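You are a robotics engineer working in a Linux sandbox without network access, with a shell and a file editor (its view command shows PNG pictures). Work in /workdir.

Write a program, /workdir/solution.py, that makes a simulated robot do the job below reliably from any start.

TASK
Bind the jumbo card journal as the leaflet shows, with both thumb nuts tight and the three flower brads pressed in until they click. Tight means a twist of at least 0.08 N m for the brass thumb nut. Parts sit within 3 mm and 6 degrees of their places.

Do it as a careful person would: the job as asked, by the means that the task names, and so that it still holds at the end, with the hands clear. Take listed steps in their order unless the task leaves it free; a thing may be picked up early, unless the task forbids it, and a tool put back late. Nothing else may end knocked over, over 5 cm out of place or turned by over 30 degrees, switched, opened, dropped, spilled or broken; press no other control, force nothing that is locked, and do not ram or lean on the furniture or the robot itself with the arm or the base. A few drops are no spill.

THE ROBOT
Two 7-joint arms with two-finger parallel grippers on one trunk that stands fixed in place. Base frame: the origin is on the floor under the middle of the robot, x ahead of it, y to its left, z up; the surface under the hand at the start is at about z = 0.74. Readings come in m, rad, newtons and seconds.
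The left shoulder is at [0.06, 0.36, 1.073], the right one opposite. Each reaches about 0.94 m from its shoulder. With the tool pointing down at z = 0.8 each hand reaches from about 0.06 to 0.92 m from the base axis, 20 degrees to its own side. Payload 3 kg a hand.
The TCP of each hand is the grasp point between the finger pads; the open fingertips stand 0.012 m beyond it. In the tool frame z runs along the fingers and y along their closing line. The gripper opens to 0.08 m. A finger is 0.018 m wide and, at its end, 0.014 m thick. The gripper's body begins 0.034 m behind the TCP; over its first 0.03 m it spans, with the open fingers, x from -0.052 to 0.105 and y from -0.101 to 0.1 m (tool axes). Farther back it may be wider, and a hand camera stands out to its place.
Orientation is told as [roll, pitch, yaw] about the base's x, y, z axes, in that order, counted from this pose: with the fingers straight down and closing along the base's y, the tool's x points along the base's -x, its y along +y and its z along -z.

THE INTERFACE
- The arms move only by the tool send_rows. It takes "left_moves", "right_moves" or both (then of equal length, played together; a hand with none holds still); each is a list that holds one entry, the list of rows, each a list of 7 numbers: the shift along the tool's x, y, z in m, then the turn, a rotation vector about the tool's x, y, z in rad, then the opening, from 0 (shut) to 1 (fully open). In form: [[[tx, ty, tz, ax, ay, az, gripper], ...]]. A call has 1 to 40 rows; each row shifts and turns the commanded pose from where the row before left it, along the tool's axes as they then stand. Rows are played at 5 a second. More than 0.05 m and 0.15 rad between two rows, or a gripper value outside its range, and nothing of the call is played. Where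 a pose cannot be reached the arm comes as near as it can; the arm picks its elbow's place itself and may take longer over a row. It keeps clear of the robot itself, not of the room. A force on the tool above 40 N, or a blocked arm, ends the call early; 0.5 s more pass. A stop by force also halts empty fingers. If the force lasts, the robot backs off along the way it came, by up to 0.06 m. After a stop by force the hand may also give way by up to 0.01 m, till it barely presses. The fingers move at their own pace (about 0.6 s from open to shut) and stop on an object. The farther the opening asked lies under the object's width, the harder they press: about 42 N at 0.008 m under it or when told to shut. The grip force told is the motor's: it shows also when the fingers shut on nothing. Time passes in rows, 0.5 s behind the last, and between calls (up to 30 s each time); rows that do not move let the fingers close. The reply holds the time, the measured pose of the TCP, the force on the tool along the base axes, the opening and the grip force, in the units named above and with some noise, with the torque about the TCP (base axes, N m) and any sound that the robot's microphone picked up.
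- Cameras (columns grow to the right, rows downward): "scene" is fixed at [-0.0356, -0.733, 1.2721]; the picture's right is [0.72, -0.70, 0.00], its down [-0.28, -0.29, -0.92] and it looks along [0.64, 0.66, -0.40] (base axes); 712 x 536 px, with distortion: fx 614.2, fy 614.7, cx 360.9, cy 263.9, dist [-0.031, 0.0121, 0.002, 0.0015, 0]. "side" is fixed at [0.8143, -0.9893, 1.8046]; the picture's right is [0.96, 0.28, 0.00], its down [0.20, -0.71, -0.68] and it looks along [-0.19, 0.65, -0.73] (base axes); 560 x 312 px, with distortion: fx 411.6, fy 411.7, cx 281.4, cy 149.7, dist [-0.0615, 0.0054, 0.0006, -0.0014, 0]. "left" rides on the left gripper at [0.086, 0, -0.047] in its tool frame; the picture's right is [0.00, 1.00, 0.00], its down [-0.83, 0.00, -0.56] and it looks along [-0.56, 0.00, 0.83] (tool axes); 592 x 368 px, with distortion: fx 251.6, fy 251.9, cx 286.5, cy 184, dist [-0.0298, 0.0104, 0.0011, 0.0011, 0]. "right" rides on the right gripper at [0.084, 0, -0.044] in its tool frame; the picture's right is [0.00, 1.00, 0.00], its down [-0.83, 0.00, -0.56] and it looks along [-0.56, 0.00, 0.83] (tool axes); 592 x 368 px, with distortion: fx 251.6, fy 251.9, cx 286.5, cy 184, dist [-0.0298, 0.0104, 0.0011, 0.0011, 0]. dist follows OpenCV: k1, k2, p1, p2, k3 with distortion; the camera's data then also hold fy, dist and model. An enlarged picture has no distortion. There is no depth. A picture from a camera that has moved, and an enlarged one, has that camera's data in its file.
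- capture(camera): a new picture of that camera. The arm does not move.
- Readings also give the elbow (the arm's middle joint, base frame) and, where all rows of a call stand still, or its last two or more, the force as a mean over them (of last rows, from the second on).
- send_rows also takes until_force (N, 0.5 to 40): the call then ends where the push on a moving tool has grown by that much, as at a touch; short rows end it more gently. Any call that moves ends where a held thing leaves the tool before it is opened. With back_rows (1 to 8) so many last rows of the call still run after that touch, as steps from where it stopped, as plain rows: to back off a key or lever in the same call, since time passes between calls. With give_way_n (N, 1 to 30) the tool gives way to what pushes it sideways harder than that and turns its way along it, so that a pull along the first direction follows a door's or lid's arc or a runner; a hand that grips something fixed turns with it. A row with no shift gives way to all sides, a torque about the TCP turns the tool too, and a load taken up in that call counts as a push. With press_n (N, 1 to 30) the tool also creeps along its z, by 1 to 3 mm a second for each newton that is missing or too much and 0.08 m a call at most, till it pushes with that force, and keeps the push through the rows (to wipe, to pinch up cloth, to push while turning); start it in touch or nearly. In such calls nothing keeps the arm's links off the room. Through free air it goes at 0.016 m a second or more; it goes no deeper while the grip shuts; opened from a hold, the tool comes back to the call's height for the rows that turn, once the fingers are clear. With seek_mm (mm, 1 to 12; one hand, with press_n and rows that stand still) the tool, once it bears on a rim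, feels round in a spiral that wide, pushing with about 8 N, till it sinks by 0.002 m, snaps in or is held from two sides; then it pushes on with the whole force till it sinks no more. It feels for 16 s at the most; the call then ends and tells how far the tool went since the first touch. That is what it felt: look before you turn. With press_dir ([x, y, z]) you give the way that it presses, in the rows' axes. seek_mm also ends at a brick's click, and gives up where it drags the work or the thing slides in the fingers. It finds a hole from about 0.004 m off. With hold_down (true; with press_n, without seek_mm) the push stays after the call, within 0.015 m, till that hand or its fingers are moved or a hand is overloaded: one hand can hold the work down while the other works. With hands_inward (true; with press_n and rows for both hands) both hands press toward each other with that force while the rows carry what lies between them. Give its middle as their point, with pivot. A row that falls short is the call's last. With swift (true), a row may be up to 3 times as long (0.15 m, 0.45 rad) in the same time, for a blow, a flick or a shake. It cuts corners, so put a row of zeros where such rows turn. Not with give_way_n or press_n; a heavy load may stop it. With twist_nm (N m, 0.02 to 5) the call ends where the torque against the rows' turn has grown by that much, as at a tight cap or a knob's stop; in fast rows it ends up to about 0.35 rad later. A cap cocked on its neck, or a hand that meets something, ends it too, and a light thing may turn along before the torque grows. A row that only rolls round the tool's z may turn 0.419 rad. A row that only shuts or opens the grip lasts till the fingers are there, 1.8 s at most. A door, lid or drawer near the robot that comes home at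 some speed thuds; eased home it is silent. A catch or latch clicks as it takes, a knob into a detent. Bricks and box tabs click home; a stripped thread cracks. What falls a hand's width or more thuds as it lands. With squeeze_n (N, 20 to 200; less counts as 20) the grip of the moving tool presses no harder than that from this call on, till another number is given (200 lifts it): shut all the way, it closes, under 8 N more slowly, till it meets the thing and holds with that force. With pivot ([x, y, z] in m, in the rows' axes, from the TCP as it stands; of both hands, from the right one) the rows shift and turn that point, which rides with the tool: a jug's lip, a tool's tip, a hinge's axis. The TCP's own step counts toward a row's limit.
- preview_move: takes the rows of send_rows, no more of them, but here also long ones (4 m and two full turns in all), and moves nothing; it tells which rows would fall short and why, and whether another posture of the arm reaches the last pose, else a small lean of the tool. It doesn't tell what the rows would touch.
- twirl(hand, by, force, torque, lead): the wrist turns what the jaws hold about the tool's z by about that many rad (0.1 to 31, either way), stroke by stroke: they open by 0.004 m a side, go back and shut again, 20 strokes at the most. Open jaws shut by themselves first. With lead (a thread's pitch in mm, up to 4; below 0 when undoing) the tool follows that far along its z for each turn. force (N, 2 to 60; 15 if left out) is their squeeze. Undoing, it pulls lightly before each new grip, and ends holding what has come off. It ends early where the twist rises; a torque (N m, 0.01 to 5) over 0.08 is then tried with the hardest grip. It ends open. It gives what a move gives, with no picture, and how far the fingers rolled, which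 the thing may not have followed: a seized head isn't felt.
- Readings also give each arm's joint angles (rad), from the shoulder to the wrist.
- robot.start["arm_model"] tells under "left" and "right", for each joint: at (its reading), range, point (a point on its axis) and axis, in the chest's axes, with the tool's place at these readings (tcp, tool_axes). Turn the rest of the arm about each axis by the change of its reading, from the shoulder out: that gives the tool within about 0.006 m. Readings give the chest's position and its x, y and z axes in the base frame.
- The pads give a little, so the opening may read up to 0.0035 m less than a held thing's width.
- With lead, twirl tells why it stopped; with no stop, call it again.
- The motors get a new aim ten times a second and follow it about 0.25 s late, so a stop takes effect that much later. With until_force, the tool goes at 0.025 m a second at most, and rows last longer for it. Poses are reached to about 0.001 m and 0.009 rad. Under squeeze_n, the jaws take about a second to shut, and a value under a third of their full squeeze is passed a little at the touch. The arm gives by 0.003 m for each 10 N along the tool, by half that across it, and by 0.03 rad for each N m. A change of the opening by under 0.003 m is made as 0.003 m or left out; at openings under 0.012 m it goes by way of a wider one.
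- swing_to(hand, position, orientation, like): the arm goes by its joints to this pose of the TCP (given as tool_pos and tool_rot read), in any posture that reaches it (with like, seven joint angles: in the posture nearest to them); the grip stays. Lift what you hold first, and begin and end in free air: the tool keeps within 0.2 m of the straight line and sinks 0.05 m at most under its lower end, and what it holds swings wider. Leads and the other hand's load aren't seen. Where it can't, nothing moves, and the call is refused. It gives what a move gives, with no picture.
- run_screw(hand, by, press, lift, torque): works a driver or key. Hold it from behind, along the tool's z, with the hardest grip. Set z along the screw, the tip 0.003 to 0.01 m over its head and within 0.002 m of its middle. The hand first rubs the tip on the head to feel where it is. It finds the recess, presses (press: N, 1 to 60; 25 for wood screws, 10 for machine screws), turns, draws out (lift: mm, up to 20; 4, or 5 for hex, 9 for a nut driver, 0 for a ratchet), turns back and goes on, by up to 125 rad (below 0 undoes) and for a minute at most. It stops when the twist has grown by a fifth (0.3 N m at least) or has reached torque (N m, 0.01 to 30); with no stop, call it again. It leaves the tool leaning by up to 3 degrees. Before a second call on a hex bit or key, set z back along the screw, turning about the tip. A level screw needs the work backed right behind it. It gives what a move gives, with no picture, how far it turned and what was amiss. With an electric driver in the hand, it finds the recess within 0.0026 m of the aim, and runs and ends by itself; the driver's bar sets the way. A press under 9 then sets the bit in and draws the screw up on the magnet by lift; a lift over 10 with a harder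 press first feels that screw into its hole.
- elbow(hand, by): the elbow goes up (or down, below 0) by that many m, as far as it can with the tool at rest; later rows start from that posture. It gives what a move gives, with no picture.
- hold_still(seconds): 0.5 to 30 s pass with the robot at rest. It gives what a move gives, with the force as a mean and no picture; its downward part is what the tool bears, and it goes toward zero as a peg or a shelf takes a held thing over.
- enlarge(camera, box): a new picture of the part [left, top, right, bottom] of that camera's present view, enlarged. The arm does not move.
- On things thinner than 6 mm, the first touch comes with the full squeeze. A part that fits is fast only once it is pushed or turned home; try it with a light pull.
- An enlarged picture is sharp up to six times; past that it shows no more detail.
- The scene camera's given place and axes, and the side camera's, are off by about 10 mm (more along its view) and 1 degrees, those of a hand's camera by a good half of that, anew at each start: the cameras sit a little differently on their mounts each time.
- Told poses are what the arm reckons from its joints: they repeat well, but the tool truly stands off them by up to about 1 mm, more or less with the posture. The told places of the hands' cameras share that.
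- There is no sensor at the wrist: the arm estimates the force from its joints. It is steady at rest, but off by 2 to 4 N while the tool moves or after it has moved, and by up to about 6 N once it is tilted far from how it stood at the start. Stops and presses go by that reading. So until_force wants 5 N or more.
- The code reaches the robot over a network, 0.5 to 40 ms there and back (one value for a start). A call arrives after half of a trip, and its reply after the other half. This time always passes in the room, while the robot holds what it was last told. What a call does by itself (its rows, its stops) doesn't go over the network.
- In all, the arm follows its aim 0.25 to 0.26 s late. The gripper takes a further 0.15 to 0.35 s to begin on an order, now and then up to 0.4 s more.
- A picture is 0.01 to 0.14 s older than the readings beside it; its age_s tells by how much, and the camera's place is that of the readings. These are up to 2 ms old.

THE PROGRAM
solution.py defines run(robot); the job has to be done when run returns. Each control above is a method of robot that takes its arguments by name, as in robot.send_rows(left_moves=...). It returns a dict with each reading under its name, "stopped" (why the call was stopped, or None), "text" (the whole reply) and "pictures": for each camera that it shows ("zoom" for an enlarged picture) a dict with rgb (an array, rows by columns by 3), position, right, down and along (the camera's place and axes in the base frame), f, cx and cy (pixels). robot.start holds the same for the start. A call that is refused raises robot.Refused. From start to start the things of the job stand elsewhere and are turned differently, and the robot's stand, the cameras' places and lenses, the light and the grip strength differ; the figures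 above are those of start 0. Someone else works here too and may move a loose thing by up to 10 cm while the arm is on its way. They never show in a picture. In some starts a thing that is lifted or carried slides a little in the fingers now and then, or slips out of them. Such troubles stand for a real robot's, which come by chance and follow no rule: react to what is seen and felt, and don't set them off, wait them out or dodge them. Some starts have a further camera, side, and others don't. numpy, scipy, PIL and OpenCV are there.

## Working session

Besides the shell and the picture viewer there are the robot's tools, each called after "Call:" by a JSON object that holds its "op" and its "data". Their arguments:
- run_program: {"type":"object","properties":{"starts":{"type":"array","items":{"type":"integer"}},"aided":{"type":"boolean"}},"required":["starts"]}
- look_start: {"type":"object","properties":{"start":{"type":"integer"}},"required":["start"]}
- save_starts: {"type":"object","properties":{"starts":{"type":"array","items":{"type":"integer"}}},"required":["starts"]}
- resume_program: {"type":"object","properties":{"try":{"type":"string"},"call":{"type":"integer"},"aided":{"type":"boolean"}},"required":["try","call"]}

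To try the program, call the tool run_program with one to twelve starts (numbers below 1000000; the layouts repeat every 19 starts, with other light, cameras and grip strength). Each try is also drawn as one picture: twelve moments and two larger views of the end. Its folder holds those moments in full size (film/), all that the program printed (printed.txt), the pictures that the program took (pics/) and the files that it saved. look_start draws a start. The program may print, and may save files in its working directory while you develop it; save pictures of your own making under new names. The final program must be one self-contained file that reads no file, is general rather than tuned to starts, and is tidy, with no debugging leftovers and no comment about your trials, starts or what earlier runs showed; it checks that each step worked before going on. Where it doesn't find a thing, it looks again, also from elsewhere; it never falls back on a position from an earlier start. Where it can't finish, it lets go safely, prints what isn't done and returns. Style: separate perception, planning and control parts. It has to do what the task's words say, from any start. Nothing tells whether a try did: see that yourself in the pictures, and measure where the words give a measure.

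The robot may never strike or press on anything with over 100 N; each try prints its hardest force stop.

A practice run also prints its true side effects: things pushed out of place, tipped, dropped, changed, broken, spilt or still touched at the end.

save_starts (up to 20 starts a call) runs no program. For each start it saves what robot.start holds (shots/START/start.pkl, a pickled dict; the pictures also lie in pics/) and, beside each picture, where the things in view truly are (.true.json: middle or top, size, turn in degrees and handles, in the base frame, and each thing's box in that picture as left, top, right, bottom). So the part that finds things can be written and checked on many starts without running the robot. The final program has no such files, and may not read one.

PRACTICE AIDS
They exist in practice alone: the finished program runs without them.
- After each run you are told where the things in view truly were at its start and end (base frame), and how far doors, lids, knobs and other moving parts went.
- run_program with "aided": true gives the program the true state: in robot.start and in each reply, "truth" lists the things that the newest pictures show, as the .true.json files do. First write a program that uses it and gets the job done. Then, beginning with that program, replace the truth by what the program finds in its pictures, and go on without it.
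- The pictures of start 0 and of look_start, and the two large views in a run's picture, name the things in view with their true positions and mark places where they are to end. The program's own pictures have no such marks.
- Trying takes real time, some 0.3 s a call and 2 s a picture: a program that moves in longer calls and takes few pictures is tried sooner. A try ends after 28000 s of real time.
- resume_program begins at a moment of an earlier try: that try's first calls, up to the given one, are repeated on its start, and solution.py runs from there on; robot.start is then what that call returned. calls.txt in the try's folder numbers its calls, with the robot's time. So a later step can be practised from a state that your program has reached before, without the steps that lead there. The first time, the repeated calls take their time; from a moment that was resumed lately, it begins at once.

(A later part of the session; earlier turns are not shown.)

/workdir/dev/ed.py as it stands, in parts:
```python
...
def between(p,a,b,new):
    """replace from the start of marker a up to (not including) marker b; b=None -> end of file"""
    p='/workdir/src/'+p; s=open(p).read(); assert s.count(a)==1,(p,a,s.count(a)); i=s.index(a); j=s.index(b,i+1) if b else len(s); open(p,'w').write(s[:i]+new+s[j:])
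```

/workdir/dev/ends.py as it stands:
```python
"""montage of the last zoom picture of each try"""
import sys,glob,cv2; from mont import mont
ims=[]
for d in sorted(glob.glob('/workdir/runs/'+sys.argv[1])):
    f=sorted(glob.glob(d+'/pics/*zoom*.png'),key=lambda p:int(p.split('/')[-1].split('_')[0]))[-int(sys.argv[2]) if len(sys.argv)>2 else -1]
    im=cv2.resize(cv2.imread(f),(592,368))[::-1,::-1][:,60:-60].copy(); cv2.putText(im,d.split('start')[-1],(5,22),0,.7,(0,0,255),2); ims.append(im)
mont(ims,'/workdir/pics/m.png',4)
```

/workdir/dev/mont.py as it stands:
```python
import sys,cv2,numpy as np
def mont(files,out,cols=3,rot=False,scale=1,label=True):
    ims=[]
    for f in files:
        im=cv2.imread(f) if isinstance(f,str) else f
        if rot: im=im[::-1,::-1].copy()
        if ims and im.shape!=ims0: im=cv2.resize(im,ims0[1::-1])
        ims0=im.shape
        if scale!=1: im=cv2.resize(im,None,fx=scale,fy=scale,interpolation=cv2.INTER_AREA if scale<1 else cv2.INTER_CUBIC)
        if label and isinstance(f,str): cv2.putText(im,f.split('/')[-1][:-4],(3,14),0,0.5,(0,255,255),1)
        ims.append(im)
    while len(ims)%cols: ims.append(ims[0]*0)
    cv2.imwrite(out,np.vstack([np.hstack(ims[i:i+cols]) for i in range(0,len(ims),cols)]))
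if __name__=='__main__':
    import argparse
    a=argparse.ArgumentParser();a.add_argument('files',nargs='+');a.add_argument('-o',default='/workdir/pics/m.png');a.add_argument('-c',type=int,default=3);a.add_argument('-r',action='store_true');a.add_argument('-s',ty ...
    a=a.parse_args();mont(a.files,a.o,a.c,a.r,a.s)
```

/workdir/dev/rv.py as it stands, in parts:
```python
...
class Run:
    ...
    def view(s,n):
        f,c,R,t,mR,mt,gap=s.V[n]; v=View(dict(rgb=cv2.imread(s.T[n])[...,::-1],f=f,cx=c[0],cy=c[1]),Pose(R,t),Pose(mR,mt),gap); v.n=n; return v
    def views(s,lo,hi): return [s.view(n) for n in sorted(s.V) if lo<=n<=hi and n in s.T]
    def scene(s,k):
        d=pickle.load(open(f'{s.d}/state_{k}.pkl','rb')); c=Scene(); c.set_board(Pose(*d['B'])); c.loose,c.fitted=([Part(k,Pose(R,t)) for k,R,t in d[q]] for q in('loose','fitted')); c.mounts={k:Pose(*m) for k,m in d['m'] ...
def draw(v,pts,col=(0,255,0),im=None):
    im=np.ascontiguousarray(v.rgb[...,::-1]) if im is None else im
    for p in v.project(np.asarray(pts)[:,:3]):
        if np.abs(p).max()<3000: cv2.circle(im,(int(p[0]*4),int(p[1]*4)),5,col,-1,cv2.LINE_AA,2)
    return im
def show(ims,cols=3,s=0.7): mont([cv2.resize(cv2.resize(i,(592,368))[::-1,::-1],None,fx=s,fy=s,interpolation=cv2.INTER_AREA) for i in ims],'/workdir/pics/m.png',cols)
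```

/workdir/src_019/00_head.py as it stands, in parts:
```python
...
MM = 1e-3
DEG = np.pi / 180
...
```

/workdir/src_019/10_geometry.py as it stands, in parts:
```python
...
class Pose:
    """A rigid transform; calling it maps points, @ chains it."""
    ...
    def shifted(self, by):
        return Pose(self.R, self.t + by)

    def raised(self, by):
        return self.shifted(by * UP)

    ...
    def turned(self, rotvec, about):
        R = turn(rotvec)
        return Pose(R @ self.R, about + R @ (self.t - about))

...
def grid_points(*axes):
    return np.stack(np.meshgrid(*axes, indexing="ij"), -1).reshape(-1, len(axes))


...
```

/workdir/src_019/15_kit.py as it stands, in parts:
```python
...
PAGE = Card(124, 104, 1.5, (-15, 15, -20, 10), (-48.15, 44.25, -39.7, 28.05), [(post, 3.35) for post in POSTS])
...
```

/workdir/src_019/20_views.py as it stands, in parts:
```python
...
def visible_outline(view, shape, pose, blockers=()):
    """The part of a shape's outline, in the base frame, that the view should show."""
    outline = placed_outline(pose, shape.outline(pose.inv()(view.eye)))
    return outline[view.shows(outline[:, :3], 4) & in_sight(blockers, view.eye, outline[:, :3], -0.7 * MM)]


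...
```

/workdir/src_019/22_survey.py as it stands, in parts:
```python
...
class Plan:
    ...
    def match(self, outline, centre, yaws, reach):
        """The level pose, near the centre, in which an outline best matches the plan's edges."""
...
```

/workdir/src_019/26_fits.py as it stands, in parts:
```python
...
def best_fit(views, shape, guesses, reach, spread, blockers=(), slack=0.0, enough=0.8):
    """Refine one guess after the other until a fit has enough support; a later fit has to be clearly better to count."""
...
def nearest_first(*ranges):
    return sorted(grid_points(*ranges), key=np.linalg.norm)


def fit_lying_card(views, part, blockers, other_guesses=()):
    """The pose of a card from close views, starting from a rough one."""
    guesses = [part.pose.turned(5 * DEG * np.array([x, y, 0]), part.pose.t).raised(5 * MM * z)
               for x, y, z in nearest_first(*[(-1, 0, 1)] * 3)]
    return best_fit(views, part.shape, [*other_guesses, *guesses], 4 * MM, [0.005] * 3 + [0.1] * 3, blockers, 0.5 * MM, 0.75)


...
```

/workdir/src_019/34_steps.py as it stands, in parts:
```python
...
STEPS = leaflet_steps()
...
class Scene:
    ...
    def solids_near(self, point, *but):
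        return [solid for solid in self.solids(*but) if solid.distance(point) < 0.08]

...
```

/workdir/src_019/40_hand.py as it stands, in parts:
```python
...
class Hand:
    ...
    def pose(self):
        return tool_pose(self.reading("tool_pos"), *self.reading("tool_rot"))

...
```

View /workdir/pics/m.png

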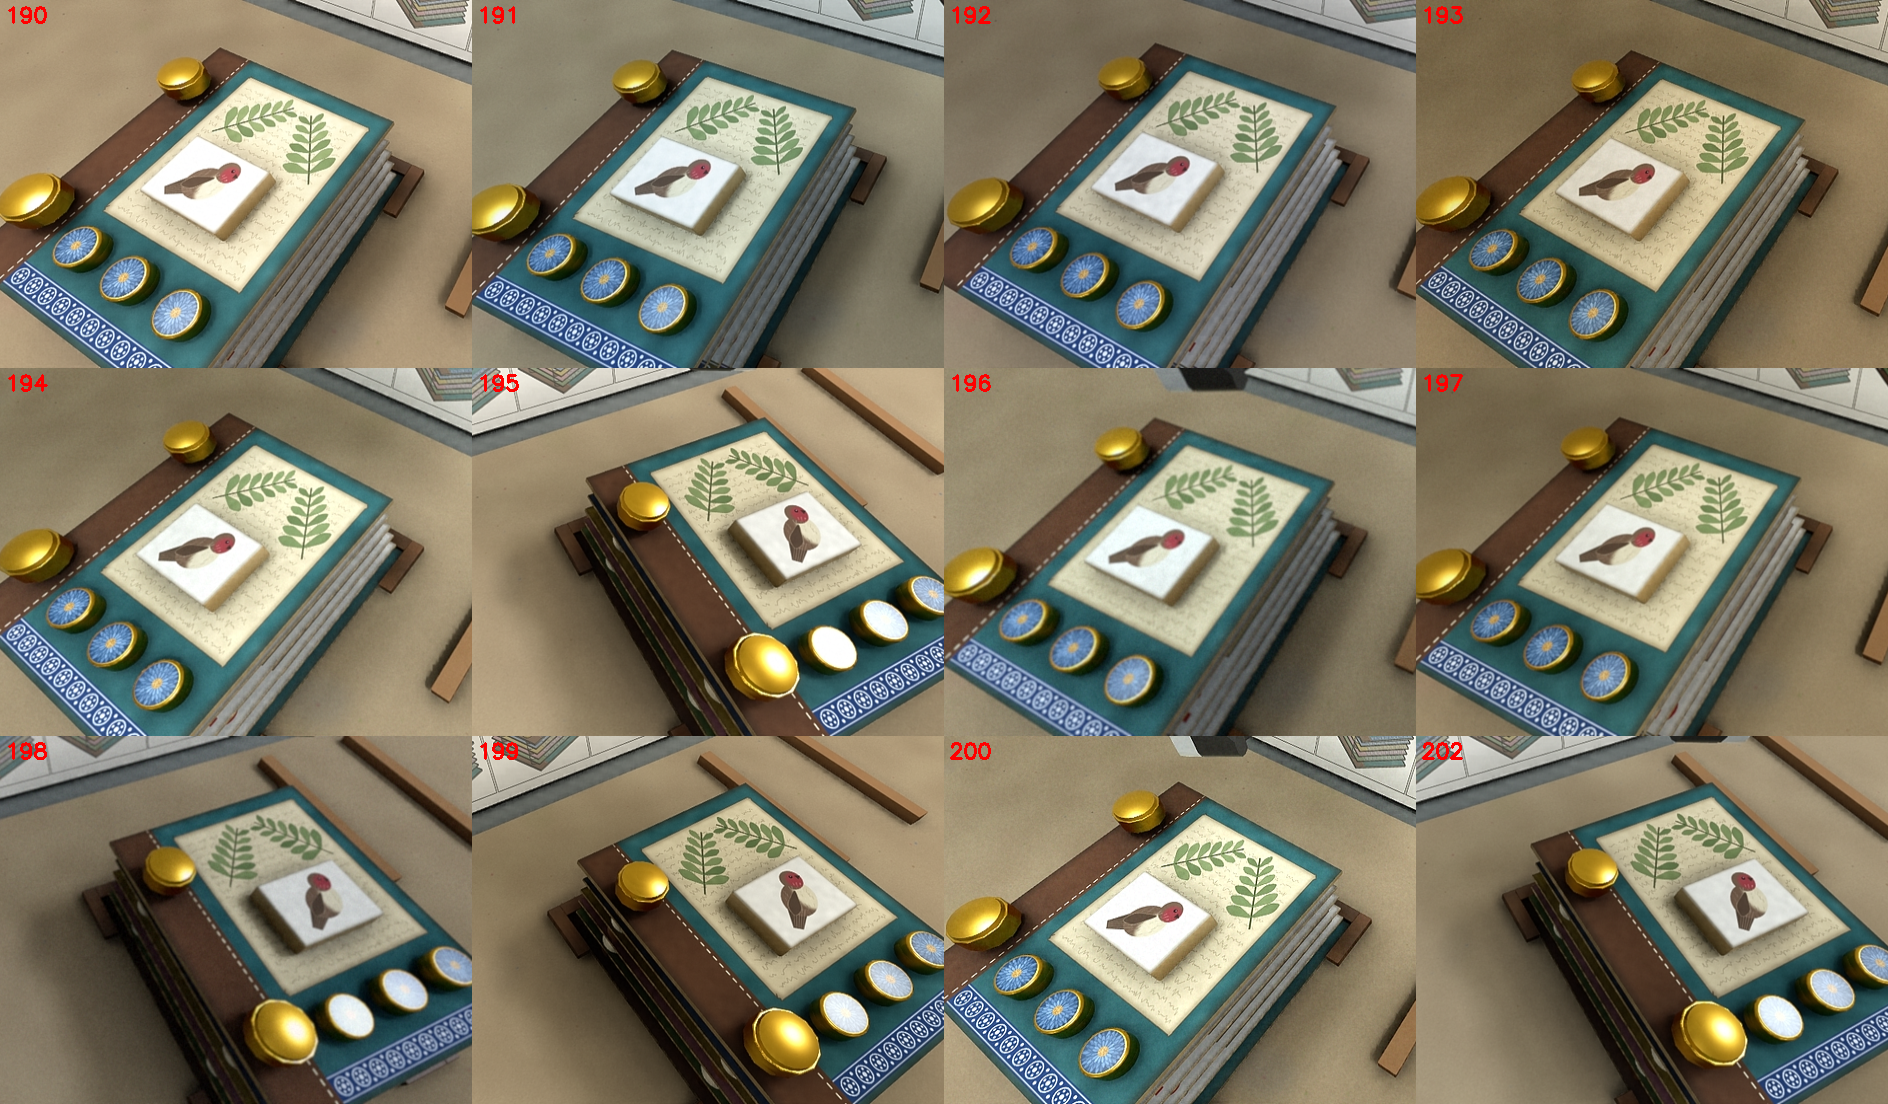

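```bash
cd /workdir; cat > /tmp/q.py <<'EOF'
from rv import *
r=Run('019_start193'); sc=r.scene(5); p=[q for q in sc.loose if q.kind=='pink page'][0]; b=sc.solids_near(p.pose.t,p)
vs=r.views(397,407); f=fit_lying_card(vs,p,b); print(f.support,f.pose.t,f.pose.yaw/DEG,f.pose.axis, p.pose.t,p.pose.yaw/DEG,p.pose.axis)
ims=[draw(v,visible_outline(v,PAGE,f.pose,b)) for v in vs+[r.view(410)]]
G=[f.pose.turned(2*DEG*s[:3]*(1,1,0),f.pose.t).shifted(2*MM*np.r_[s[3:],s[2]]) for s in grid_points(*[(-1,0,1)]*5)]
F=sorted((best_fit(vs,PAGE,[g],2*MM,[0.005]*3+[0.1]*3,b,0.5*MM) for g in G),key=lambda f:-f.support); print(F[0].support,F[0].pose.t,F[0].pose.yaw/DEG,F[0].pose.axis)
show(ims,2,1.3)
EOF
dev/py /tmp/q.py; grep -h " card" runs/019_start193/log.txt | head; for k in lying; do grep -h "  $k" runs/01[679]*/log.txt | sed -E 's/.* s([0-9.]+)\/.*/\1/' | sort -n | head -40 | tr '\n' ' '; done
```

```text
0.59848017 [0.87559954 0.32370445 0.75045608] -56.5948463476642 [ 0.10791833 -0.00533846  0.99414543] [0.87514597 0.32437199 0.74541867] -56.845781852709216 [ 1.10482963e-01 -6.77490016e-04  9.93877787e-01]
0.8585462 [0.87230864 0.32160828 0.75066064] -56.65986718875917 [0.1218723  0.00348472 0.99253967]
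 card green page [0.559, 0.155, 0.75] 105 7.1 s0.87/413 @69
 card pink page [0.875, 0.324, 0.745] -57 6.3 s0.79/295 @69
 card yellow page [0.608, 0.328, 0.751] 116 0.5 s0.98/322 @69
 card blue page [0.787, 0.116, 0.752] 0 0.7 s0.80/517 @69
 card front cover [0.788, -0.181, 0.758] 0 0.2 s0.93/427 @69
 card yellow page [0.608, 0.328, 0.751] 116 0.5 s0.97/317 @604
 card blue page [0.786, 0.116, 0.752] 0 0.7 s0.80/512 @604
 card front cover [0.788, -0.181, 0.758] 0 0.1 s0.93/446 @604
0.45 0.55 0.59 0.59 0.60 0.60 0.60 0.61 0.62 0.65 0.67 0.70 0.79 0.79 0.79 0.79 0.79 0.79 0.80 0.80 0.81 0.81 0.81 0.81 0.81 0.81 0.81 0.81 0.82 0.82 0.82 0.82 0.82 0.82 0.82 0.82 0.83 0.83 0.83 0.83 
```

View /workdir/pics/m.png

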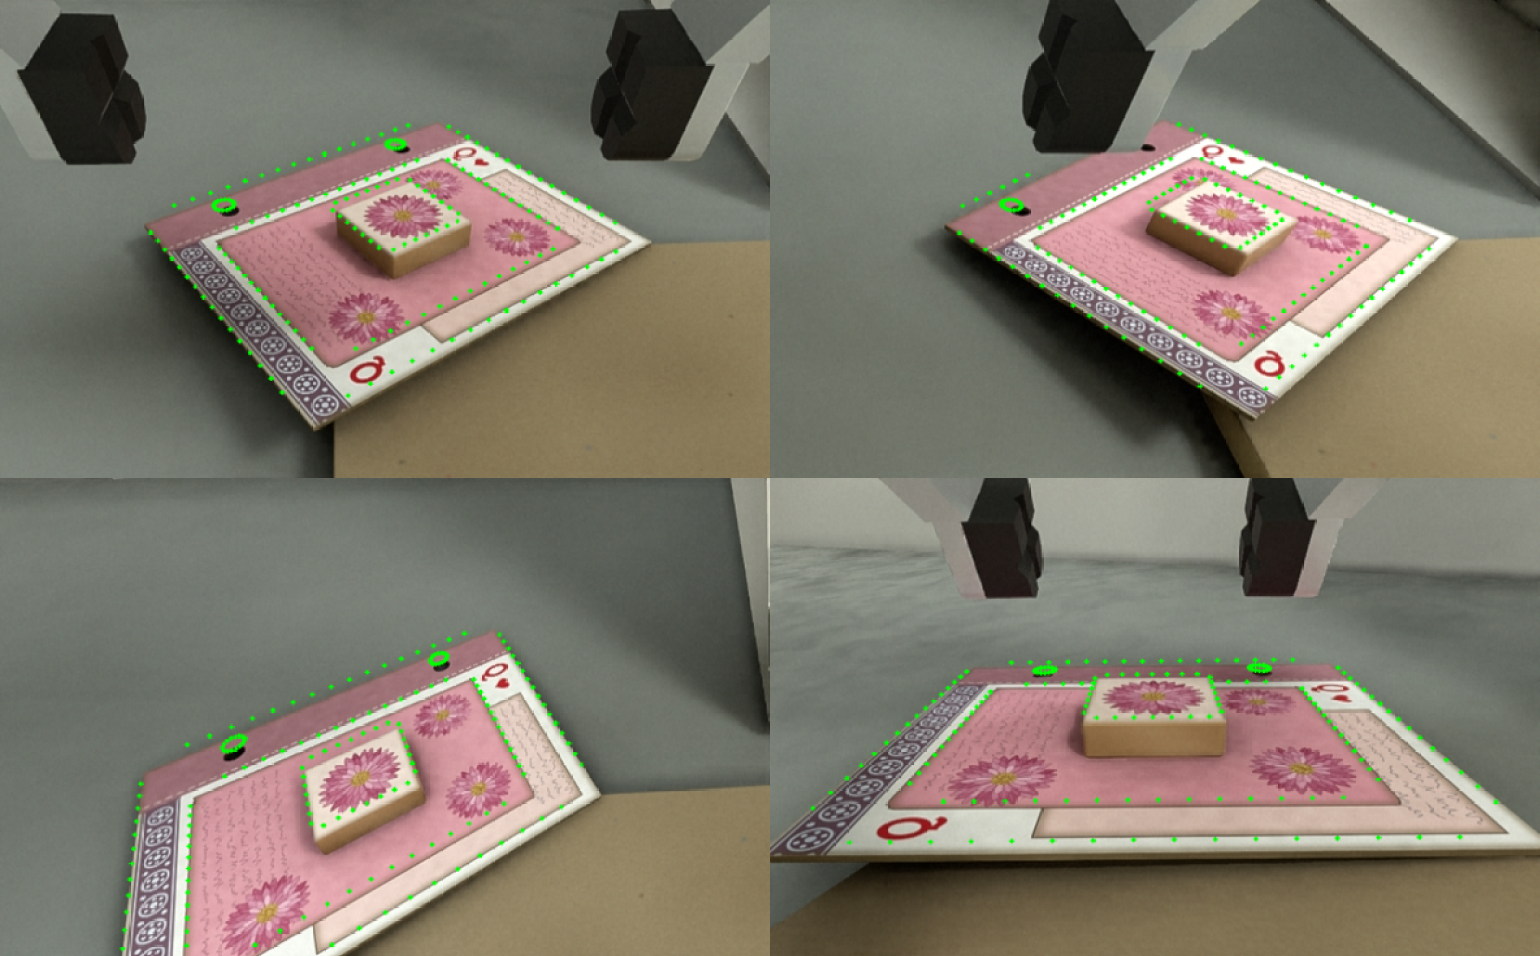

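```bash
cd /workdir; cat > /tmp/p.py <<'EOF'
from ed import *
between('26_fits.py','def fit_lying_card','def fit_below','''def fit_lying_card(views, part, blockers, other_guesses=()):
    """The pose of a card from close views and a rough pose: first its lean, then its place, as printed lines mimic edges."""
    def best_of(guesses):
        return best_fit(views, part.shape, guesses, 4 * MM, [0.005] * 3 + [0.1] * 3, blockers, 0.5 * MM, 0.75)

    leans = [part.pose.turned(5 * DEG * np.array([x, y, 0]), part.pose.t).raised(5 * MM * z)
             for x, y, z in nearest_first(*[(-1, 0, 1)] * 3)]
    pose = best_of([*other_guesses, *leans]).pose
    return best_of(pose @ Pose(t=4 * MM * shift) for shift in nearest_first(range(-2, 3), range(-2, 3), (0,)))


''')
EOF
dev/py /tmp/p.py; dev/build.sh dev/log.py dev/spy.py
cat > /tmp/q.py <<'EOF'
from rv import *
import re,os,time
for d in sorted(glob.glob('/workdir/runs/01[5679]*')):
    k=None; first=False
    for l in open(d+'/log.txt'):
        if l.startswith('STEP'): k=int(l.split()[1]); first=True
        if l.startswith('SQUARE'): k=20
        m=re.match(r'\s+lying .* s([\d.]+)/(\d+) @(\d+)',l)
        if m:
            if float(m[1])<0.78:
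                r=Run(os.path.basename(d)); n=int(m[3]); print(os.path.basename(d),k,first,l.strip(),end=' -> ')
                if k<20 and first:
                    sc=r.scene(k); p=[q for q in sc.loose if q.kind==STEPS[k].kind][0]; t=time.time()
                    f=fit_lying_card(r.views(n-14,n)[-3:],p,sc.solids_near(p.pose.t,p)); print(round(f.support,2),((f.pose.t-p.pose.t)*1e3).round(1),round(time.time()-t,1),end='')
                print()
            first=False
EOF
dev/py /tmp/q.py; cat src/22_survey.py src/24_parts.py
```

```text
015_start22 5 True lying [-0.89, 0.14, -0.68] 6.5 s0.76/474 @391 -> 0.76 [-0.9  0.1 -0.7] 0.1
015_start34 11 True lying [-0.38, -2.62, 0.67] 0.4 s0.70/466 @635 -> 0.9 [-0.4 -3.1  0.7] 1.0
016_start53 5 True lying [0.86, -1.68, -0.31] 6.2 s0.65/480 @404 -> 0.86 [-1.7 -3.5  2. ] 1.0
017_start42 2 True lying [-0.63, 1.08, -0.62] 0.9 s0.67/482 @639 -> 0.62 [-0.6  1.  -0.5] 1.9
017_start42 5 True lying [-2.62, 0.55, -3.08] 1.6 s0.55/369 @747 -> 0.68 [-5.2 -1.3 -3.4] 1.9
017_start42 8 True lying [-1.33, 0.93, -4.03] 4.0 s0.45/320 @860 -> 0.54 [-2.7  0.9 -1.4] 1.8
017_start42 8 False lying [-1.7, 0.72, 0.15] 1.2 s0.62/477 @910 -> 
017_start42 8 False lying [-0.32, 0.13, 0.24] 1.1 s0.61/500 @941 -> 
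017_start42 11 True lying [0.84, -1.88, 0.83] 0.6 s0.70/536 @1043 -> 0.7 [ 0.8 -1.9  0.8] 1.8
019_start193 5 True lying [0.45, -0.67, 5.04] 6.2 s0.60/503 @407 -> 0.85 [-2.8 -2.8  5.2] 1.0
019_start193 5 False lying [0.21, 0.15, 0.23] 6.0 s0.59/504 @421 -> 
019_start193 5 False lying [-0.03, -0.18, -0.3] 6.1 s0.60/501 @448 -> 
019_start193 5 False lying [0.11, 0.12, 0.15] 6.1 s0.59/502 @476 -> 
019_start193 5 False lying [-0.07, -0.1, -0.14] 6.1 s0.60/501 @502 -> 
# ----------------------------------------------------------------------------
# Perception: the whole table from above
# ----------------------------------------------------------------------------

PLAN_CORNER = np.array([0.26, -0.70])
PLAN_SIZE = (800, 1400)
PLAN_Z = BOARD_Z + 0.002
OVERHEAD = np.array([0.6, 0.0, 3.0])
DIRECTIONS = 8


def plan_cells(points):
    """Row and column of points in the plan, which has a cell for each square millimetre of the table."""
    return (np.asarray(points)[..., :2] - PLAN_CORNER) / MM


def plan_point(cell, z=PLAN_Z):
    return np.r_[PLAN_CORNER + MM * np.asarray(cell), z]


def peak(image):
    return np.array(np.unravel_index(np.argmax(image), image.shape))


def edge_maps(colours, full_contrast):
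    """For each direction of the normal, counted from the columns' axis, how clear an edge each pixel shows (0 to 1)."""
    across, down = (cv2.Scharr(colours, cv2.CV_32F, dx, 1 - dx) / 16 for dx in (1, 0))
    xx, xy, yy = (np.einsum("ijk,ijk->ij", a, b) for a, b in ((across, across), (across, down), (down, down)))
    clear = np.clip(1.25 * np.sqrt(xx + yy) / full_contrast - 0.25, 0, 1) / (xx + yy + 1e-9) ** 4
    normals = np.float32([(np.cos(a), np.sin(a)) for a in np.arange(DIRECTIONS) * np.pi / DIRECTIONS])
    return np.array([clear * np.square(np.square(c * c * xx + 2 * c * s * xy + s * s * yy)) for c, s in normals])


def widened(maps, width):
    return np.array([cv2.dilate(layer, cv2.getStructuringElement(cv2.MORPH_ELLIPSE, (width, width))) for layer in maps])


def direction_of(normals):
    return np.round(np.arctan2(normals[:, 1], normals[:, 0]) * DIRECTIONS / np.pi).astype(int) % DIRECTIONS


def shifted_matches(maps, cells, normals, reach):
    """How well edges (cells as row and column, normals as column and row) match the maps, for each shift within reach."""
    windows = np.lib.stride_tricks.sliding_window_view(maps, (2 * reach + 1,) * 2, axis=(1, 2))
    rows, columns = np.clip(np.round(cells).astype(int) - reach, 0, np.array(windows.shape[1:3]) - 1).T
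    return windows[direction_of(normals), rows, columns].mean(0)


def rectified(views):
    """Log colours of the plan against the table's grey, from views that share an eye, and which cells they show."""
    cells = np.float32([(300, 500), (300, 900), (600, 500), (600, 900)])
    total, weights = np.zeros(PLAN_SIZE + (3,), np.float32), np.zeros(PLAN_SIZE, np.float32)
    for view in views:
        usable = np.pad(np.ones(np.subtract(view.rgb.shape[:2], 2), np.uint8), 1)
        for finger in view.fingers:
            cv2.fillConvexPoly(usable, cv2.convexHull(np.int32(view.project(finger.surface(1.0)))), 0)
        feather = np.clip(cv2.distanceTransform(usable, cv2.DIST_L1, 3) - 2, 0, 40)
        warp = cv2.getPerspectiveTransform(np.float32(view.project([plan_point(cell) for cell in cells])), cells[:, ::-1].copy())
        weight = cv2.warpPerspective(feather, warp, PLAN_SIZE[::-1])
        total += weight[..., None] * cv2.warpPerspective(np.log(view.smooth + 8), warp, PLAN_SIZE[::-1])
        weights += weight
    colours, shown = total / np.maximum(weights, 1e-6)[..., None], weights > 0
    samples = colours[::4, ::4][shown[::4, ::4]]
    warmth = samples[:, 0] - samples[:, 2]
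    return colours - np.median(samples[np.abs(warmth - np.percentile(warmth, 25)) < 0.08], axis=0), shown


def roundness(maps):
    """For each cell, how fully it is enclosed by edges at the distance of a small part's rim."""
    maps = widened(maps, 3)
    angles = np.arange(2 * DIRECTIONS) * np.pi / DIRECTIONS
    rings = [sum(np.roll(maps[k % DIRECTIONS], (-round(radius * np.sin(a)), -round(radius * np.cos(a))), (0, 1))
                 for k, a in enumerate(angles)) for radius in (6, 7.5, 9, 11)]
    return cv2.GaussianBlur(np.max(rings, axis=0) / len(angles), (0, 0), 0.7)


class Plan:
    """The table from above, put together from groups of views; each cell comes from the eye most nearly over it."""

    def __init__(self, groups):
        self.views = [view for views in groups for view in views]
        self.colours = np.zeros(PLAN_SIZE + (3,), np.float32)
        self.edges = np.zeros((DIRECTIONS,) + PLAN_SIZE, np.float32)
        self.roundness = np.zeros(PLAN_SIZE, np.float32)
        self.eyes = np.full(PLAN_SIZE + (3,), OVERHEAD, np.float32)
        nearest = np.full(PLAN_SIZE, np.inf)
        rows, columns = np.indices(PLAN_SIZE, sparse=True)
        for views in groups:
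            colours, shown = rectified(views)
            row, column = plan_cells(views[0].eye)
            distance = np.hypot(rows - row, columns - column)
            taken = (distance < nearest) & (cv2.erode(np.uint8(shown), np.ones((25, 25))) > 0)
            edges = edge_maps(colours, 0.22)
            np.copyto(nearest, distance, where=taken)
            np.copyto(self.colours, colours, where=taken[..., None])
            np.copyto(self.eyes, views[0].eye, where=taken[..., None])
            np.copyto(self.edges, edges, where=taken)
            np.copyto(self.roundness, roundness(edges), where=taken)
        self.edges = widened(self.edges, 3)

    def views_of(self, points):
        return [view for view in self.views if view.in_frame(view.project(points)).any()]

    def at_height(self, point, z):
        """Where a thing that the plan shows at this point is, if it is at height z."""
        eye = self.eyes[tuple(np.clip(np.int32(plan_cells(point)), 0, np.subtract(PLAN_SIZE, 1)))]
        return eye + (point - eye) * (z - eye[2]) / (point[2] - eye[2])

    def match(self, outline, centre, yaws, reach):
        """The level pose, near the centre, in which an outline best matches the plan's edges."""
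        found = []
        for yaw in yaws:
            placed = placed_outline(flat_pose(centre, yaw), outline)
            matches = shifted_matches(self.edges, plan_cells(placed), placed[:, 3:5] * (1, -1), reach)
            found.append((matches.max(), flat_pose(centre + MM * np.r_[peak(matches) - reach, 0], yaw)))
        return max(found, key=lambda item: item[0])[1]

    def find_board(self):
        warmth = np.clip((self.colours[::4, ::4, 0] - self.colours[::4, ::4, 2] - 0.2) / 0.1, -1, 1)
        found = []
        for yaw in np.arange(-60, 61, 3) * DEG:
            template = np.zeros((211, 211), np.float32)
            corners = BOARD.moved(flat_pose((0, 0, 0), yaw)).surface(1.0)
            cv2.fillConvexPoly(template, cv2.convexHull(np.int32(105.5 + corners[:, 1::-1] / (4 * MM))), 1)
            cover = cv2.filter2D(warmth, -1, template, borderType=cv2.BORDER_CONSTANT)
            found.append((cover.max(), yaw, plan_point(4 * peak(cover), BOARD_Z)))
        _, yaw, centre = max(found, key=lambda item: item[0])
        outline = np.vstack([rectangle_edge(-150, 150, -370, 370, 0, 60), rectangle_edge(-73.5, 73.5, -62.5, 62.5, 0, 30)])
        return self.match(outline, centre, yaw + np.arange(-4, 4.1, 0.2) * DEG, 25)

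    def find_card(self, kind, hiding):
        """The fit of a page or of the front cover; what lies under the hiding solids is left out."""
        shape = SHAPES[kind]
        hue = self.colours[::4, ::4, ::2] - self.colours[::4, ::4, 1:2]
        alike = np.float32(np.linalg.norm(hue - CARD_HUES[kind], axis=-1) < 0.4 * np.linalg.norm(CARD_HUES[kind]))
        cells = np.argwhere(alike)
        points = np.column_stack([PLAN_CORNER + 4 * MM * cells, np.full(len(cells), BOARD_Z)])
        alike[tuple(cells.T)] = in_sight(hiding, OVERHEAD, points, 0.01)
        share = cv2.GaussianBlur(alike, (0, 0), 10)
        fits = []
        for _ in range(3):
            cell = peak(share)
            cv2.circle(share, (int(cell[1]), int(cell[0])), 15, 0, -1)
            pose = self.match(shape.marks[shape.marks[:, 2] == 0], plan_point(4 * cell), np.arange(0, 360, 2) * DEG, 45)
            views = self.views_of(pose(shape.points))
            for z in PLAN_Z + MM * np.array([0, 8, -10, -5]):
                fit = Fit(Pose(pose.R, self.at_height(pose.t, z)), 0, 0)
                for reach in (5 * MM, 3 * MM):
                    fit = refine(views, shape, fit.pose, reach, [0.01] * 3 + [0.15] * 3, slack=MM)
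                if fit.support > 0.8:
                    return fit
                fits.append(fit)
        return max(fits, key=lambda fit: fit.support)

    def find_spots(self, solids):
        """Places on the solids that look like small parts, each with its roundness."""
        rest, spots = self.roundness.copy(), []
        heights = np.arange(0.83, TABLE_Z, -MM)
        while rest.max() > 0.5:
            cell = peak(rest)
            ray = np.array([self.at_height(plan_point(cell), z) for z in heights])
            landed = clearance(solids, ray[:, None] - 7 * MM * UP, MM) <= 0
            if landed.any():
                spots.append((ray[np.argmax(landed)], float(rest.max())))
            cv2.circle(rest, (int(cell[1]), int(cell[0])), 13, 0, -1)
        return spots


# ----------------------------------------------------------------------------
# Perception: small parts from close by
# ----------------------------------------------------------------------------

PATCH_SCALE = 1.5 / MM
PATCH_HALF = 60
LEAST_RECOGNITION = 0.6


def spread_axes(spacing):
    """Directions all over the sphere, straight up first."""
    return [turn(azimuth * UP) @ (np.sin(tilt), 0, np.cos(tilt))
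            for tilt in np.linspace(0, np.pi, round(np.pi / spacing) + 1)
            for azimuth in np.linspace(0, 2 * np.pi, max(round(2 * np.pi * np.sin(tilt) / spacing), 1), endpoint=False)]


class Patch:
    """The edges that a view shows round a point, at a coarse scale, for trying a shape at many shifts at once."""

    def __init__(self, view, centre, shifts):
        self.view, self.middle = view, view.project(centre)
        self.zoom = PATCH_SCALE / view.scale_at(centre)
        pixels = self.middle + (np.indices((2 * PATCH_HALF + 1,) * 2).T - PATCH_HALF) / self.zoom
        blurred = cv2.GaussianBlur(view.smooth, (0, 0), 0.4 / self.zoom)
        colours = cv2.remap(blurred, np.float32(pixels), None, cv2.INTER_LINEAR, borderMode=cv2.BORDER_REPLICATE)
        edges = edge_maps(np.log(colours + 15), 0.3)
        edges = 0.5 * (edges + widened(edges, 3))
        self.edges = edges - np.array([cv2.GaussianBlur(layer, (0, 0), 5) for layer in edges])
        cells = np.round((view.project(centre + shifts) - self.middle) * self.zoom).astype(int)
        self.reach = min(np.abs(cells).max(), PATCH_HALF - 20)
        self.columns, self.rows = (np.clip(cells, -self.reach, self.reach) + self.reach).T

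    def matches(self, shape, pose):
        """The number of outline points that lie on edges at each shift, and the number tried."""
        outline = placed_outline(pose, shape.outline(pose.inv()(self.view.eye)))
        pixels, normals = self.view.project_outline(outline)
        cells = ((pixels - self.middle) * self.zoom + PATCH_HALF)[:, ::-1]
        _, apart = np.unique(np.column_stack([cells // 2, direction_of(normals)]), axis=0, return_index=True)
        matches = shifted_matches(self.edges, cells[apart], normals[apart], self.reach)
        return len(apart) * matches[self.rows, self.columns], len(apart)


def visible_skin(view, shape, pose):
    return in_sight(shape.solids, pose.inv()(view.eye), shape.skin) & view.shows(pose(shape.skin))


def skin_colours(view, shape, pose):
    """The colours on the visible surface of a turned part, and whether each should be brass."""
    seen = visible_skin(view, shape, pose)
    return view.colours(pose(0.9 * shape.skin))[seen], shape.brass[seen]


def colour_mismatch(views, shape, pose):
    """The share of the surface, glare aside, that is brass where it should not be or the other way round."""
    colours, expected = map(np.concatenate, zip(*(skin_colours(view, shape, pose) for view in views)))
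    brass = colours[:, 1] + 8 > 2.15 * (colours[:, 2] + 8)
    return ((brass != expected) & (colours[:, 1] < 245)).sum() / max(len(colours), 1)


def print_share(views, shape, pose):
    """The share of the surface, away from the outline, that shows edges as a printed card does."""
    busy = []
    for view in views:
        scale, skin = view.scale_at(pose.t), visible_skin(view, shape, pose)
        pixels, outline = view.project(pose(shape.skin[skin])), view.project(pose(shape.outline(pose.inv()(view.eye))[:, :3]))
        pixels = pixels[np.linalg.norm(pixels[:, None] - outline, axis=-1).min(1) > 1.2 * MM * scale]
        if len(pixels):
            colours = np.log(view.sample(pixels[:, None] + 0.4 * MM * scale * grid_points((-1, 0, 1), (-1, 0, 1))) + 15)
            busy.extend(np.ptp(colours, axis=1).max(1) > 0.25)
    return np.mean(busy) if busy else 0.0


def implausibility(views, shape, pose, blockers):
    """How much speaks against a fit: wrong colours, print on a plain bead, or a pose that is sunk into something."""
    sunk = -clearance(blockers, pose(shape.points), 0.0)
    printed = print_share(views, shape, pose) if shape is BEAD else 0.0
    return 0.5 * colour_mismatch(views, shape, pose) + max(printed - 0.15, 0) + max(sunk - 3 * MM, 0) / (10 * MM)


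def search_round(patches, shape, centre, shifts, axes, blockers, keep):
    """The best fit of a turned part among the given directions of its axis and shifts from the centre."""
    views = [patch.view for patch in patches]
    fits = []
    for axis in axes:
        pose = Pose(frame_about(axis), centre)
        hits, counts = zip(*(patch.matches(shape, pose) for patch in patches))
        share = sum(hits) / sum(counts)
        fits.append(Fit(pose.shifted(shifts[share.argmax()]), share.max(), sum(counts)))

    def judged(fits):
        fits = [fit._replace(support=fit.support * min(fit.count / (30 * len(views)), 1)
                             - implausibility(views, shape, fit.pose, blockers)) for fit in fits]
        return sorted(fits, key=lambda fit: -fit.support)

    fits = judged(sorted(fits, key=lambda fit: -fit.support)[:4 * keep])
    for count in (keep, 2):
        fits = judged([refine(views, shape, fit.pose, 1.5 * MM, [0.002] * 3 + [0.2] * 3, blockers, 0.5 * MM) for fit in fits[:count]])
    return fits[0]


def kind_of(views, shape, pose):
    if shape is not BEAD:
        return "nut" if shape is NUT else "brad"
    brightness = np.concatenate([skin_colours(view, shape, pose)[0][:, 1] / np.median(view.smooth[::8, ::8, 1]) for view in views])
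    return "white bead" if np.percentile(brightness, 65) > 0.85 else "brown bead"


def recognise(views, centre, blockers):
    """The bead, nut or brad that the views show near the centre, if any."""
    shifts = MM * grid_points(np.arange(-11, 12), np.arange(-11, 12), np.arange(-12, 13))
    shifts = shifts[clearance(blockers, (centre + shifts)[:, None], 2 * MM) > MM]
    if len(shifts) == 0:
        return None
    patches = [Patch(view, centre, shifts) for view in views]
    found = []
    for axes, keep, convincing in (([UP], 1, 0.85), (spread_axes(12 * DEG), 10, LEAST_RECOGNITION)):
        for shape in (BEAD, BRAD, NUT):
            tried = [axis for axis in axes if axis[2] > -0.11 or not shape.reversible]
            found.append((search_round(patches, shape, centre, shifts, tried, blockers, keep), shape))
        fit, shape = max(found, key=lambda item: item[0].support)
        if fit.support > convincing:
            return Part(kind_of(views, shape, fit.pose), fit.pose)
    return None
```

```bash
cd /workdir; cat src/10_geometry.py src/30_paths.py; head -5 runs/019_start198/calls.txt; grep -c . runs/019_start198/calls.txt; sed -n 643,645p runs/019_start198/calls.txt | cut -c1-200
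```

```text
# ----------------------------------------------------------------------------
# Geometry
# ----------------------------------------------------------------------------

def unit(v):
    v = np.asarray(v, float)
    return v / np.maximum(np.linalg.norm(v, axis=-1, keepdims=True), 1e-12)


def wrap(angle):
    return (angle + np.pi) % (2 * np.pi) - np.pi


def angle_between(a, b):
    return float(np.arccos(np.clip(unit(a) @ unit(b), -1, 1)))


def turn(rotvec):
    return cv2.Rodrigues(np.asarray(rotvec, float))[0]


def frame_about(axis):
    """A rotation matrix whose third column is the axis."""
    z = unit(axis)
    x = unit(np.cross([0, 1, 0] if abs(z[1]) < 0.9 else [1, 0, 0], z))
    return np.column_stack([x, np.cross(z, x), z])


class Pose:
    """A rigid transform; calling it maps points, @ chains it."""

    def __init__(self, R=np.eye(3), t=(0, 0, 0)):
        self.R = np.array(R, float)
        self.t = np.array(t, float)

    def __call__(self, points):
        return np.asarray(points, float) @ self.R.T + self.t

    def __matmul__(self, other):
        return Pose(self.R @ other.R, self(other.t))

    def inv(self):
        return Pose(self.R.T, -self.t @ self.R)

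    def shifted(self, by):
        return Pose(self.R, self.t + by)

    def raised(self, by):
        return self.shifted(by * UP)

    def at_height(self, z):
        return self.raised(z - self.t[2])

    def turned(self, rotvec, about):
        R = turn(rotvec)
        return Pose(R @ self.R, about + R @ (self.t - about))

    @property
    def axis(self):
        return self.R[:, 2]

    @property
    def yaw(self):
        return float(np.arctan2(self.R[1, 0], self.R[0, 0]))


def flat_pose(position, yaw=0.0):
    return Pose(turn(yaw * UP), position)


def tool_pose(position, roll=0.0, pitch=0.0, yaw=0.0):
    return Pose(Rotation.from_euler("xyz", [roll, pitch, yaw]).as_matrix() @ TOOL_DOWN, position)


def tool_angles(pose):
    """Roll, pitch and yaw of a tool pose, as the robot tells them."""
    R = pose.R @ TOOL_DOWN
    return np.array([np.arctan2(R[2, 1], R[2, 2]), -np.arcsin(np.clip(R[2, 0], -1, 1)), np.arctan2(R[1, 0], R[0, 0])])


def rotation_between(a, b):
    """The rotation vector, in the axes of pose a, that turns it like pose b."""
    return Rotation.from_matrix(a.R.T @ b.R).as_rotvec()


def separation(a, b):
    """How far apart two poses are; a radian counts as a tenth of a metre."""
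    return np.linalg.norm(a.t - b.t) + 0.07 * np.linalg.norm(a.R - b.R)


def displacement(a, b, points):
    """The most that any of the points moves from one pose to the other."""
    return np.linalg.norm(a(points) - b(points), axis=1).max()


def grid_points(*axes):
    return np.stack(np.meshgrid(*axes, indexing="ij"), -1).reshape(-1, len(axes))


@dataclass
class Solid:
    """A box, or a drum about its own z, given by the pose of its middle and its half sizes."""

    pose: Pose
    half: np.ndarray
    round: bool = False

    def moved(self, pose):
        return Solid(pose @ self.pose, self.half, self.round)

    @cached_property
    def bounds(self):
        reach = np.abs(self.pose.R) @ self.half
        return self.pose.t - reach, self.pose.t + reach

    def local(self, points):
        return (points - self.pose.t) @ self.pose.R

    def distance(self, points):
        q = self.local(points)
        beyond = np.abs(q) - self.half
        if self.round:
            beyond = np.stack([np.hypot(q[..., 0], q[..., 1]) - self.half[0], beyond[..., 2]], -1)
        return np.linalg.norm(np.maximum(beyond, 0), axis=-1) + np.minimum(beyond.max(-1), 0)

    def hides(self, eye, points, grown=-0.03 * MM):
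        """Whether the solid lies between the eye and each point."""
        origin, half = self.local(eye), self.half + grown
        d = self.local(points) - origin
        d = np.where(np.abs(d) < 1e-9, 1e-9, d)
        a, b = (-half - origin) / d, (half - origin) / d
        enter, leave = np.minimum(a, b).max(-1), np.maximum(a, b).min(-1)
        if self.round:
            square = (d[..., :2] ** 2).sum(-1)
            nearest = -(d[..., :2] @ origin[:2]) / square
            chord = np.sqrt(np.maximum(nearest ** 2 - (origin[:2] @ origin[:2] - half[0] ** 2) / square, 0))
            enter, leave = np.maximum(enter, nearest - chord), np.minimum(leave, nearest + chord)
        return (enter < leave) & (enter < 1) & (leave > 0)

    def surface(self, spacing):
        """Points spread over the solid's surface."""
        cube = grid_points(*[np.linspace(-1, 1, int(np.ceil(2 * size / spacing)) + 1) for size in self.half])
        cube = cube[np.abs(cube).max(1) == 1]
        if self.round:
            cube[:, :2] = unit(cube[:, :2]) * np.abs(cube[:, :2]).max(1, keepdims=True)
        return self.pose(cube * self.half)


def box(low, high):
    """A box between two corners given in millimetres."""
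    low, high = MM * np.array(low, float), MM * np.array(high, float)
    return Solid(Pose(t=(low + high) / 2), np.abs(high - low) / 2)


def drum(radius, low, high, x=0, y=0):
    """An upright cylinder given in millimetres."""
    return Solid(Pose(t=MM * np.array([x, y, (low + high) / 2])), MM * np.array([radius, radius, (high - low) / 2]), True)


def clearance(solids, points, enough):
    """The least distance from the solids of each group of points (the last but one axis), up to enough."""
    every = points.reshape(-1, 3)
    low, high = every.min(0) - enough, every.max(0) + enough
    least = np.full(points.shape[:-2], enough)
    for solid in solids:
        if (solid.bounds[0] < high).all() and (solid.bounds[1] > low).all():
            least = np.minimum(least, solid.distance(points).min(-1))
    return least


def in_sight(solids, eye, points, grown=-0.03 * MM):
    seen = np.ones(np.shape(points)[:-1], bool)
    for solid in solids:
        seen &= ~solid.hides(eye, points, grown)
    return seen


# An outline is an array of rows: x, y, z of a point on an edge, then the edge's direction.

def line_edge(a, b, count, margin=0.1):
    a, b = np.asarray(a, float), np.asarray(b, float)
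    share = np.linspace(margin, 1 - margin, count)[:, None]
    return np.hstack([a + share * (b - a), np.tile(unit(b - a), (count, 1))])


def circle_edge(centre, radius, count):
    a = (np.arange(count) + 0.5) * 2 * np.pi / count
    cos, sin, zero = np.cos(a), np.sin(a), np.zeros(count)
    return np.column_stack([centre[0] + radius * cos, centre[1] + radius * sin, centre[2] + zero, -sin, cos, zero])


def rectangle_edge(x0, x1, y0, y1, z, count):
    """The outline of a level rectangle given in millimetres."""
    corners = MM * np.array([(x0, y0, z), (x1, y0, z), (x1, y1, z), (x0, y1, z)])
    return np.vstack([line_edge(a, b, count) for a, b in zip(corners, np.roll(corners, -1, axis=0))])


def flank_edge(solid, eye, count):
    """The two lines along which the eye sees the sides of an upright drum end."""
    x, y, _ = solid.local(eye)
    radius, _, height = solid.half
    angles = np.arctan2(y, x) + np.array([-1, 1]) * np.arccos(radius / max(np.hypot(x, y), radius))
    sides = solid.pose.t + radius * np.column_stack([np.cos(angles), np.sin(angles), (0, 0)])
    return np.vstack([line_edge(side - height * UP, side + height * UP, count, 0.15) for side in sides])


def placed_outline(pose, outline):
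    return np.hstack([pose(outline[:, :3]), outline[:, 3:] @ pose.R.T])


# ----------------------------------------------------------------------------
# Planning: reach, routes and viewpoints
# ----------------------------------------------------------------------------

LONGEST_STRETCH = 0.715
WIDEST_WRIST_TURN = 2.6
FARTHEST_ACROSS = 0.22
TRAVEL_HEIGHTS = (0.805, 0.85, 0.89, 0.93)
TRAVEL_MARGIN = 0.015
OVER_POSTS_Z = 0.85
PALM_MARGIN = 4 * MM


def bearing(side, point):
    """The direction from that side's shoulder to a point."""
    return float(np.arctan2(point[1] - side * SHOULDER[1], point[0] - SHOULDER[0]))


def wrist_turn(side, pose):
    """How far the last joint is from the middle of its range."""
    return wrap(tool_angles(pose)[2] - bearing(side, pose.t) + side * np.pi / 4)


def stretch(side, pose):
    """The distance from the shoulder to the wrist."""
    to_shoulder = SHOULDER * (1, side, 1) - (pose.t - 0.207 * pose.axis)
    along = to_shoulder @ pose.axis
    return np.hypot(along, np.linalg.norm(to_shoulder - along * pose.axis) - 0.088)


def strain(side, pose):
    """A cost that grows near the arm's limits and is infinite beyond them."""
    length, twist = stretch(side, pose), abs(wrist_turn(side, pose))
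    if length > LONGEST_STRETCH or twist > WIDEST_WRIST_TURN or side * pose.t[1] < -FARTHEST_ACROSS:
        return np.inf
    return (max(length - 0.685, 0) / 0.02) ** 2 + 0.08 * twist ** 2


def leaned_into_reach(side, pose, about, most=6 * DEG):
    """The pose, leaning outwards about a point by the few degrees that the arm may need to reach it."""
    axis = turn(bearing(side, about) * UP) @ (0, -1, 0)
    for _ in range(12):
        if stretch(side, pose) > LONGEST_STRETCH - 2 * MM:
            pose = pose.turned(most / 12 * axis, about)
    return pose


def drawn_into_reach(side, pose):
    away = turn(bearing(side, pose.t) * UP)[:, 0]
    return pose.shifted(-1.2 * max(stretch(side, pose) - LONGEST_STRETCH + 5 * MM, 0) * away)


def hand_clearance(solids, pose, gap, enough, shifts=np.zeros((1, 3))):
    """How far the hand is from the solids, for each shift of its pose."""
    fingers = clearance(solids, pose(finger_points(gap)) + shifts[:, None], enough)
    palm = clearance(solids, pose(PALM_POINTS) + shifts[:, None], enough + PALM_MARGIN)
    return np.minimum(fingers, palm - PALM_MARGIN)


def path_through(side, poses, step, turn_step):
    """Poses along straight lines through the given ones, easing in and out and keeping the wrist within its range."""
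    knots = np.array([np.r_[pose.t, tool_angles(pose)] for pose in poses])
    knots[:, 5] = [wrist_turn(side, pose) + bearing(side, pose.t) - side * np.pi / 4 for pose in poses]
    change = np.diff(knots, axis=0)
    lengths = np.maximum(np.linalg.norm(change[:, :3], axis=1) / step, np.linalg.norm(change[:, 3:], axis=1) / turn_step)
    marks = np.r_[0, np.cumsum(lengths + 1e-9)]
    count = int(np.ceil(marks[-1]))
    shares = np.r_[0.5, np.ones(count - 1), 0.5, 0.15] if count > 1 else np.ones(1)
    times = marks[-1] * np.cumsum(shares) / shares.sum()
    return [tool_pose(knot[:3], *knot[3:]) for knot in zip(*[np.interp(times, marks, column) for column in knots.T])]


def plan_route(side, start, end, solids, gap, load=None):
    """Waypoints that rise from the start, cross over everything and come straight down on the end.

    load holds the points of a carried part in the tool frame. If no route is quite free, the best one is given.
    """
    def room_at(pose):
        if stretch(side, pose) > max(LONGEST_STRETCH, stretch(side, start)) + MM:
            return -1.0
        room = hand_clearance(solids, pose, round(gap, 3), TRAVEL_MARGIN)[0]
        return room if load is None else min(room, clearance(solids, pose(load), TRAVEL_MARGIN))

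    def drawn_in(pose):
        away = (pose.t - SHOULDER * (1, side, 1)) * (1, 1, 0)
        return pose.shifted(-unit(away) * max(np.linalg.norm(away) - 0.58, 0))

    routes, wanted = [], min(room_at(start), room_at(end)) - MM
    for z in TRAVEL_HEIGHTS:
        first, last = (pose.at_height(max(pose.t[2], z)) for pose in (start, end))
        for waypoints in ([first, last], [first, drawn_in(first), drawn_in(last), last]):
            routes.append((min(map(room_at, path_through(side, waypoints, 0.012, 0.1))), waypoints + [end]))
            if routes[-1][0] >= max(wanted, 8 * MM):
                return routes[-1][1]
    return max(routes, key=lambda route: route[0])[1]


def plan_viewpoints(side, mount, target, solids, count, distance):
    """Tool poses from which the camera sees the target from well spread directions."""
    candidates = []
    for yaw, pitch, sideways, forward, further in product((0, -0.6, 0.6, -1.2, 1.2, -1.8, 1.8), (0, -0.3, -0.55, 0.3),
                                                          (0, -0.6, 0.6), (-0.45, -0.1, 0.25), (0, 0.05, 0.12)):
        tool = tool_pose((0, 0, 0), 0, pitch, bearing(side, target) + yaw)
        ray = tool.R @ mount.R @ unit((sideways, forward, 1))
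        tool = tool.shifted(target - (distance + further) * ray - tool(mount.t))
        cost = strain(side, tool) + 0.7 * abs(yaw) + abs(pitch) + 10 * further + 5 * max(ray[2] + 0.65, 0)
        if cost < np.inf:
            candidates.append((cost, ray, tool))
    rays, chosen = [], []

    def merit(candidate):
        cost, ray, tool = candidate
        sameness = sum(max(0.8 - angle_between(ray, other), 0) for other in rays)
        return -cost - 4 * sameness - (np.linalg.norm(tool.R - chosen[-1].R) if chosen else 0)

    while candidates and len(chosen) < count:
        candidates.sort(key=merit)
        while candidates:
            _, ray, tool = candidates.pop()
            if tool.t[2] > BOARD_Z + 0.06 and hand_clearance(solids, tool, FULL_GAP, 0.02)[0] > 0.019 \
                    and in_sight(solids, tool(mount.t), target - 0.012 * ray):
                rays.append(ray)
                chosen.append(tool)
                break
    return chosen


def plan_sightings(side, place):
    """Tool poses near a placing pose and turned like it, so that what is seen from them shares the arm's error there."""
    heading = turn(tool_angles(place)[2] * UP)
    return [drawn_into_reach(side, place.shifted(heading @ shift).at_height(OVER_POSTS_Z + 0.005))
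            for shift in ((0.03, 0.045, 0), (0, 0, 0), (0.03, -0.045, 0))]


1 0.1 s capture
2 0.1 s capture
3 0.1 s enlarge
4 0.1 s enlarge
5 0.1 s enlarge
1250
643 687.5 s send_rows
644 688.8 s send_rows
645 690.1 s send_rows
```

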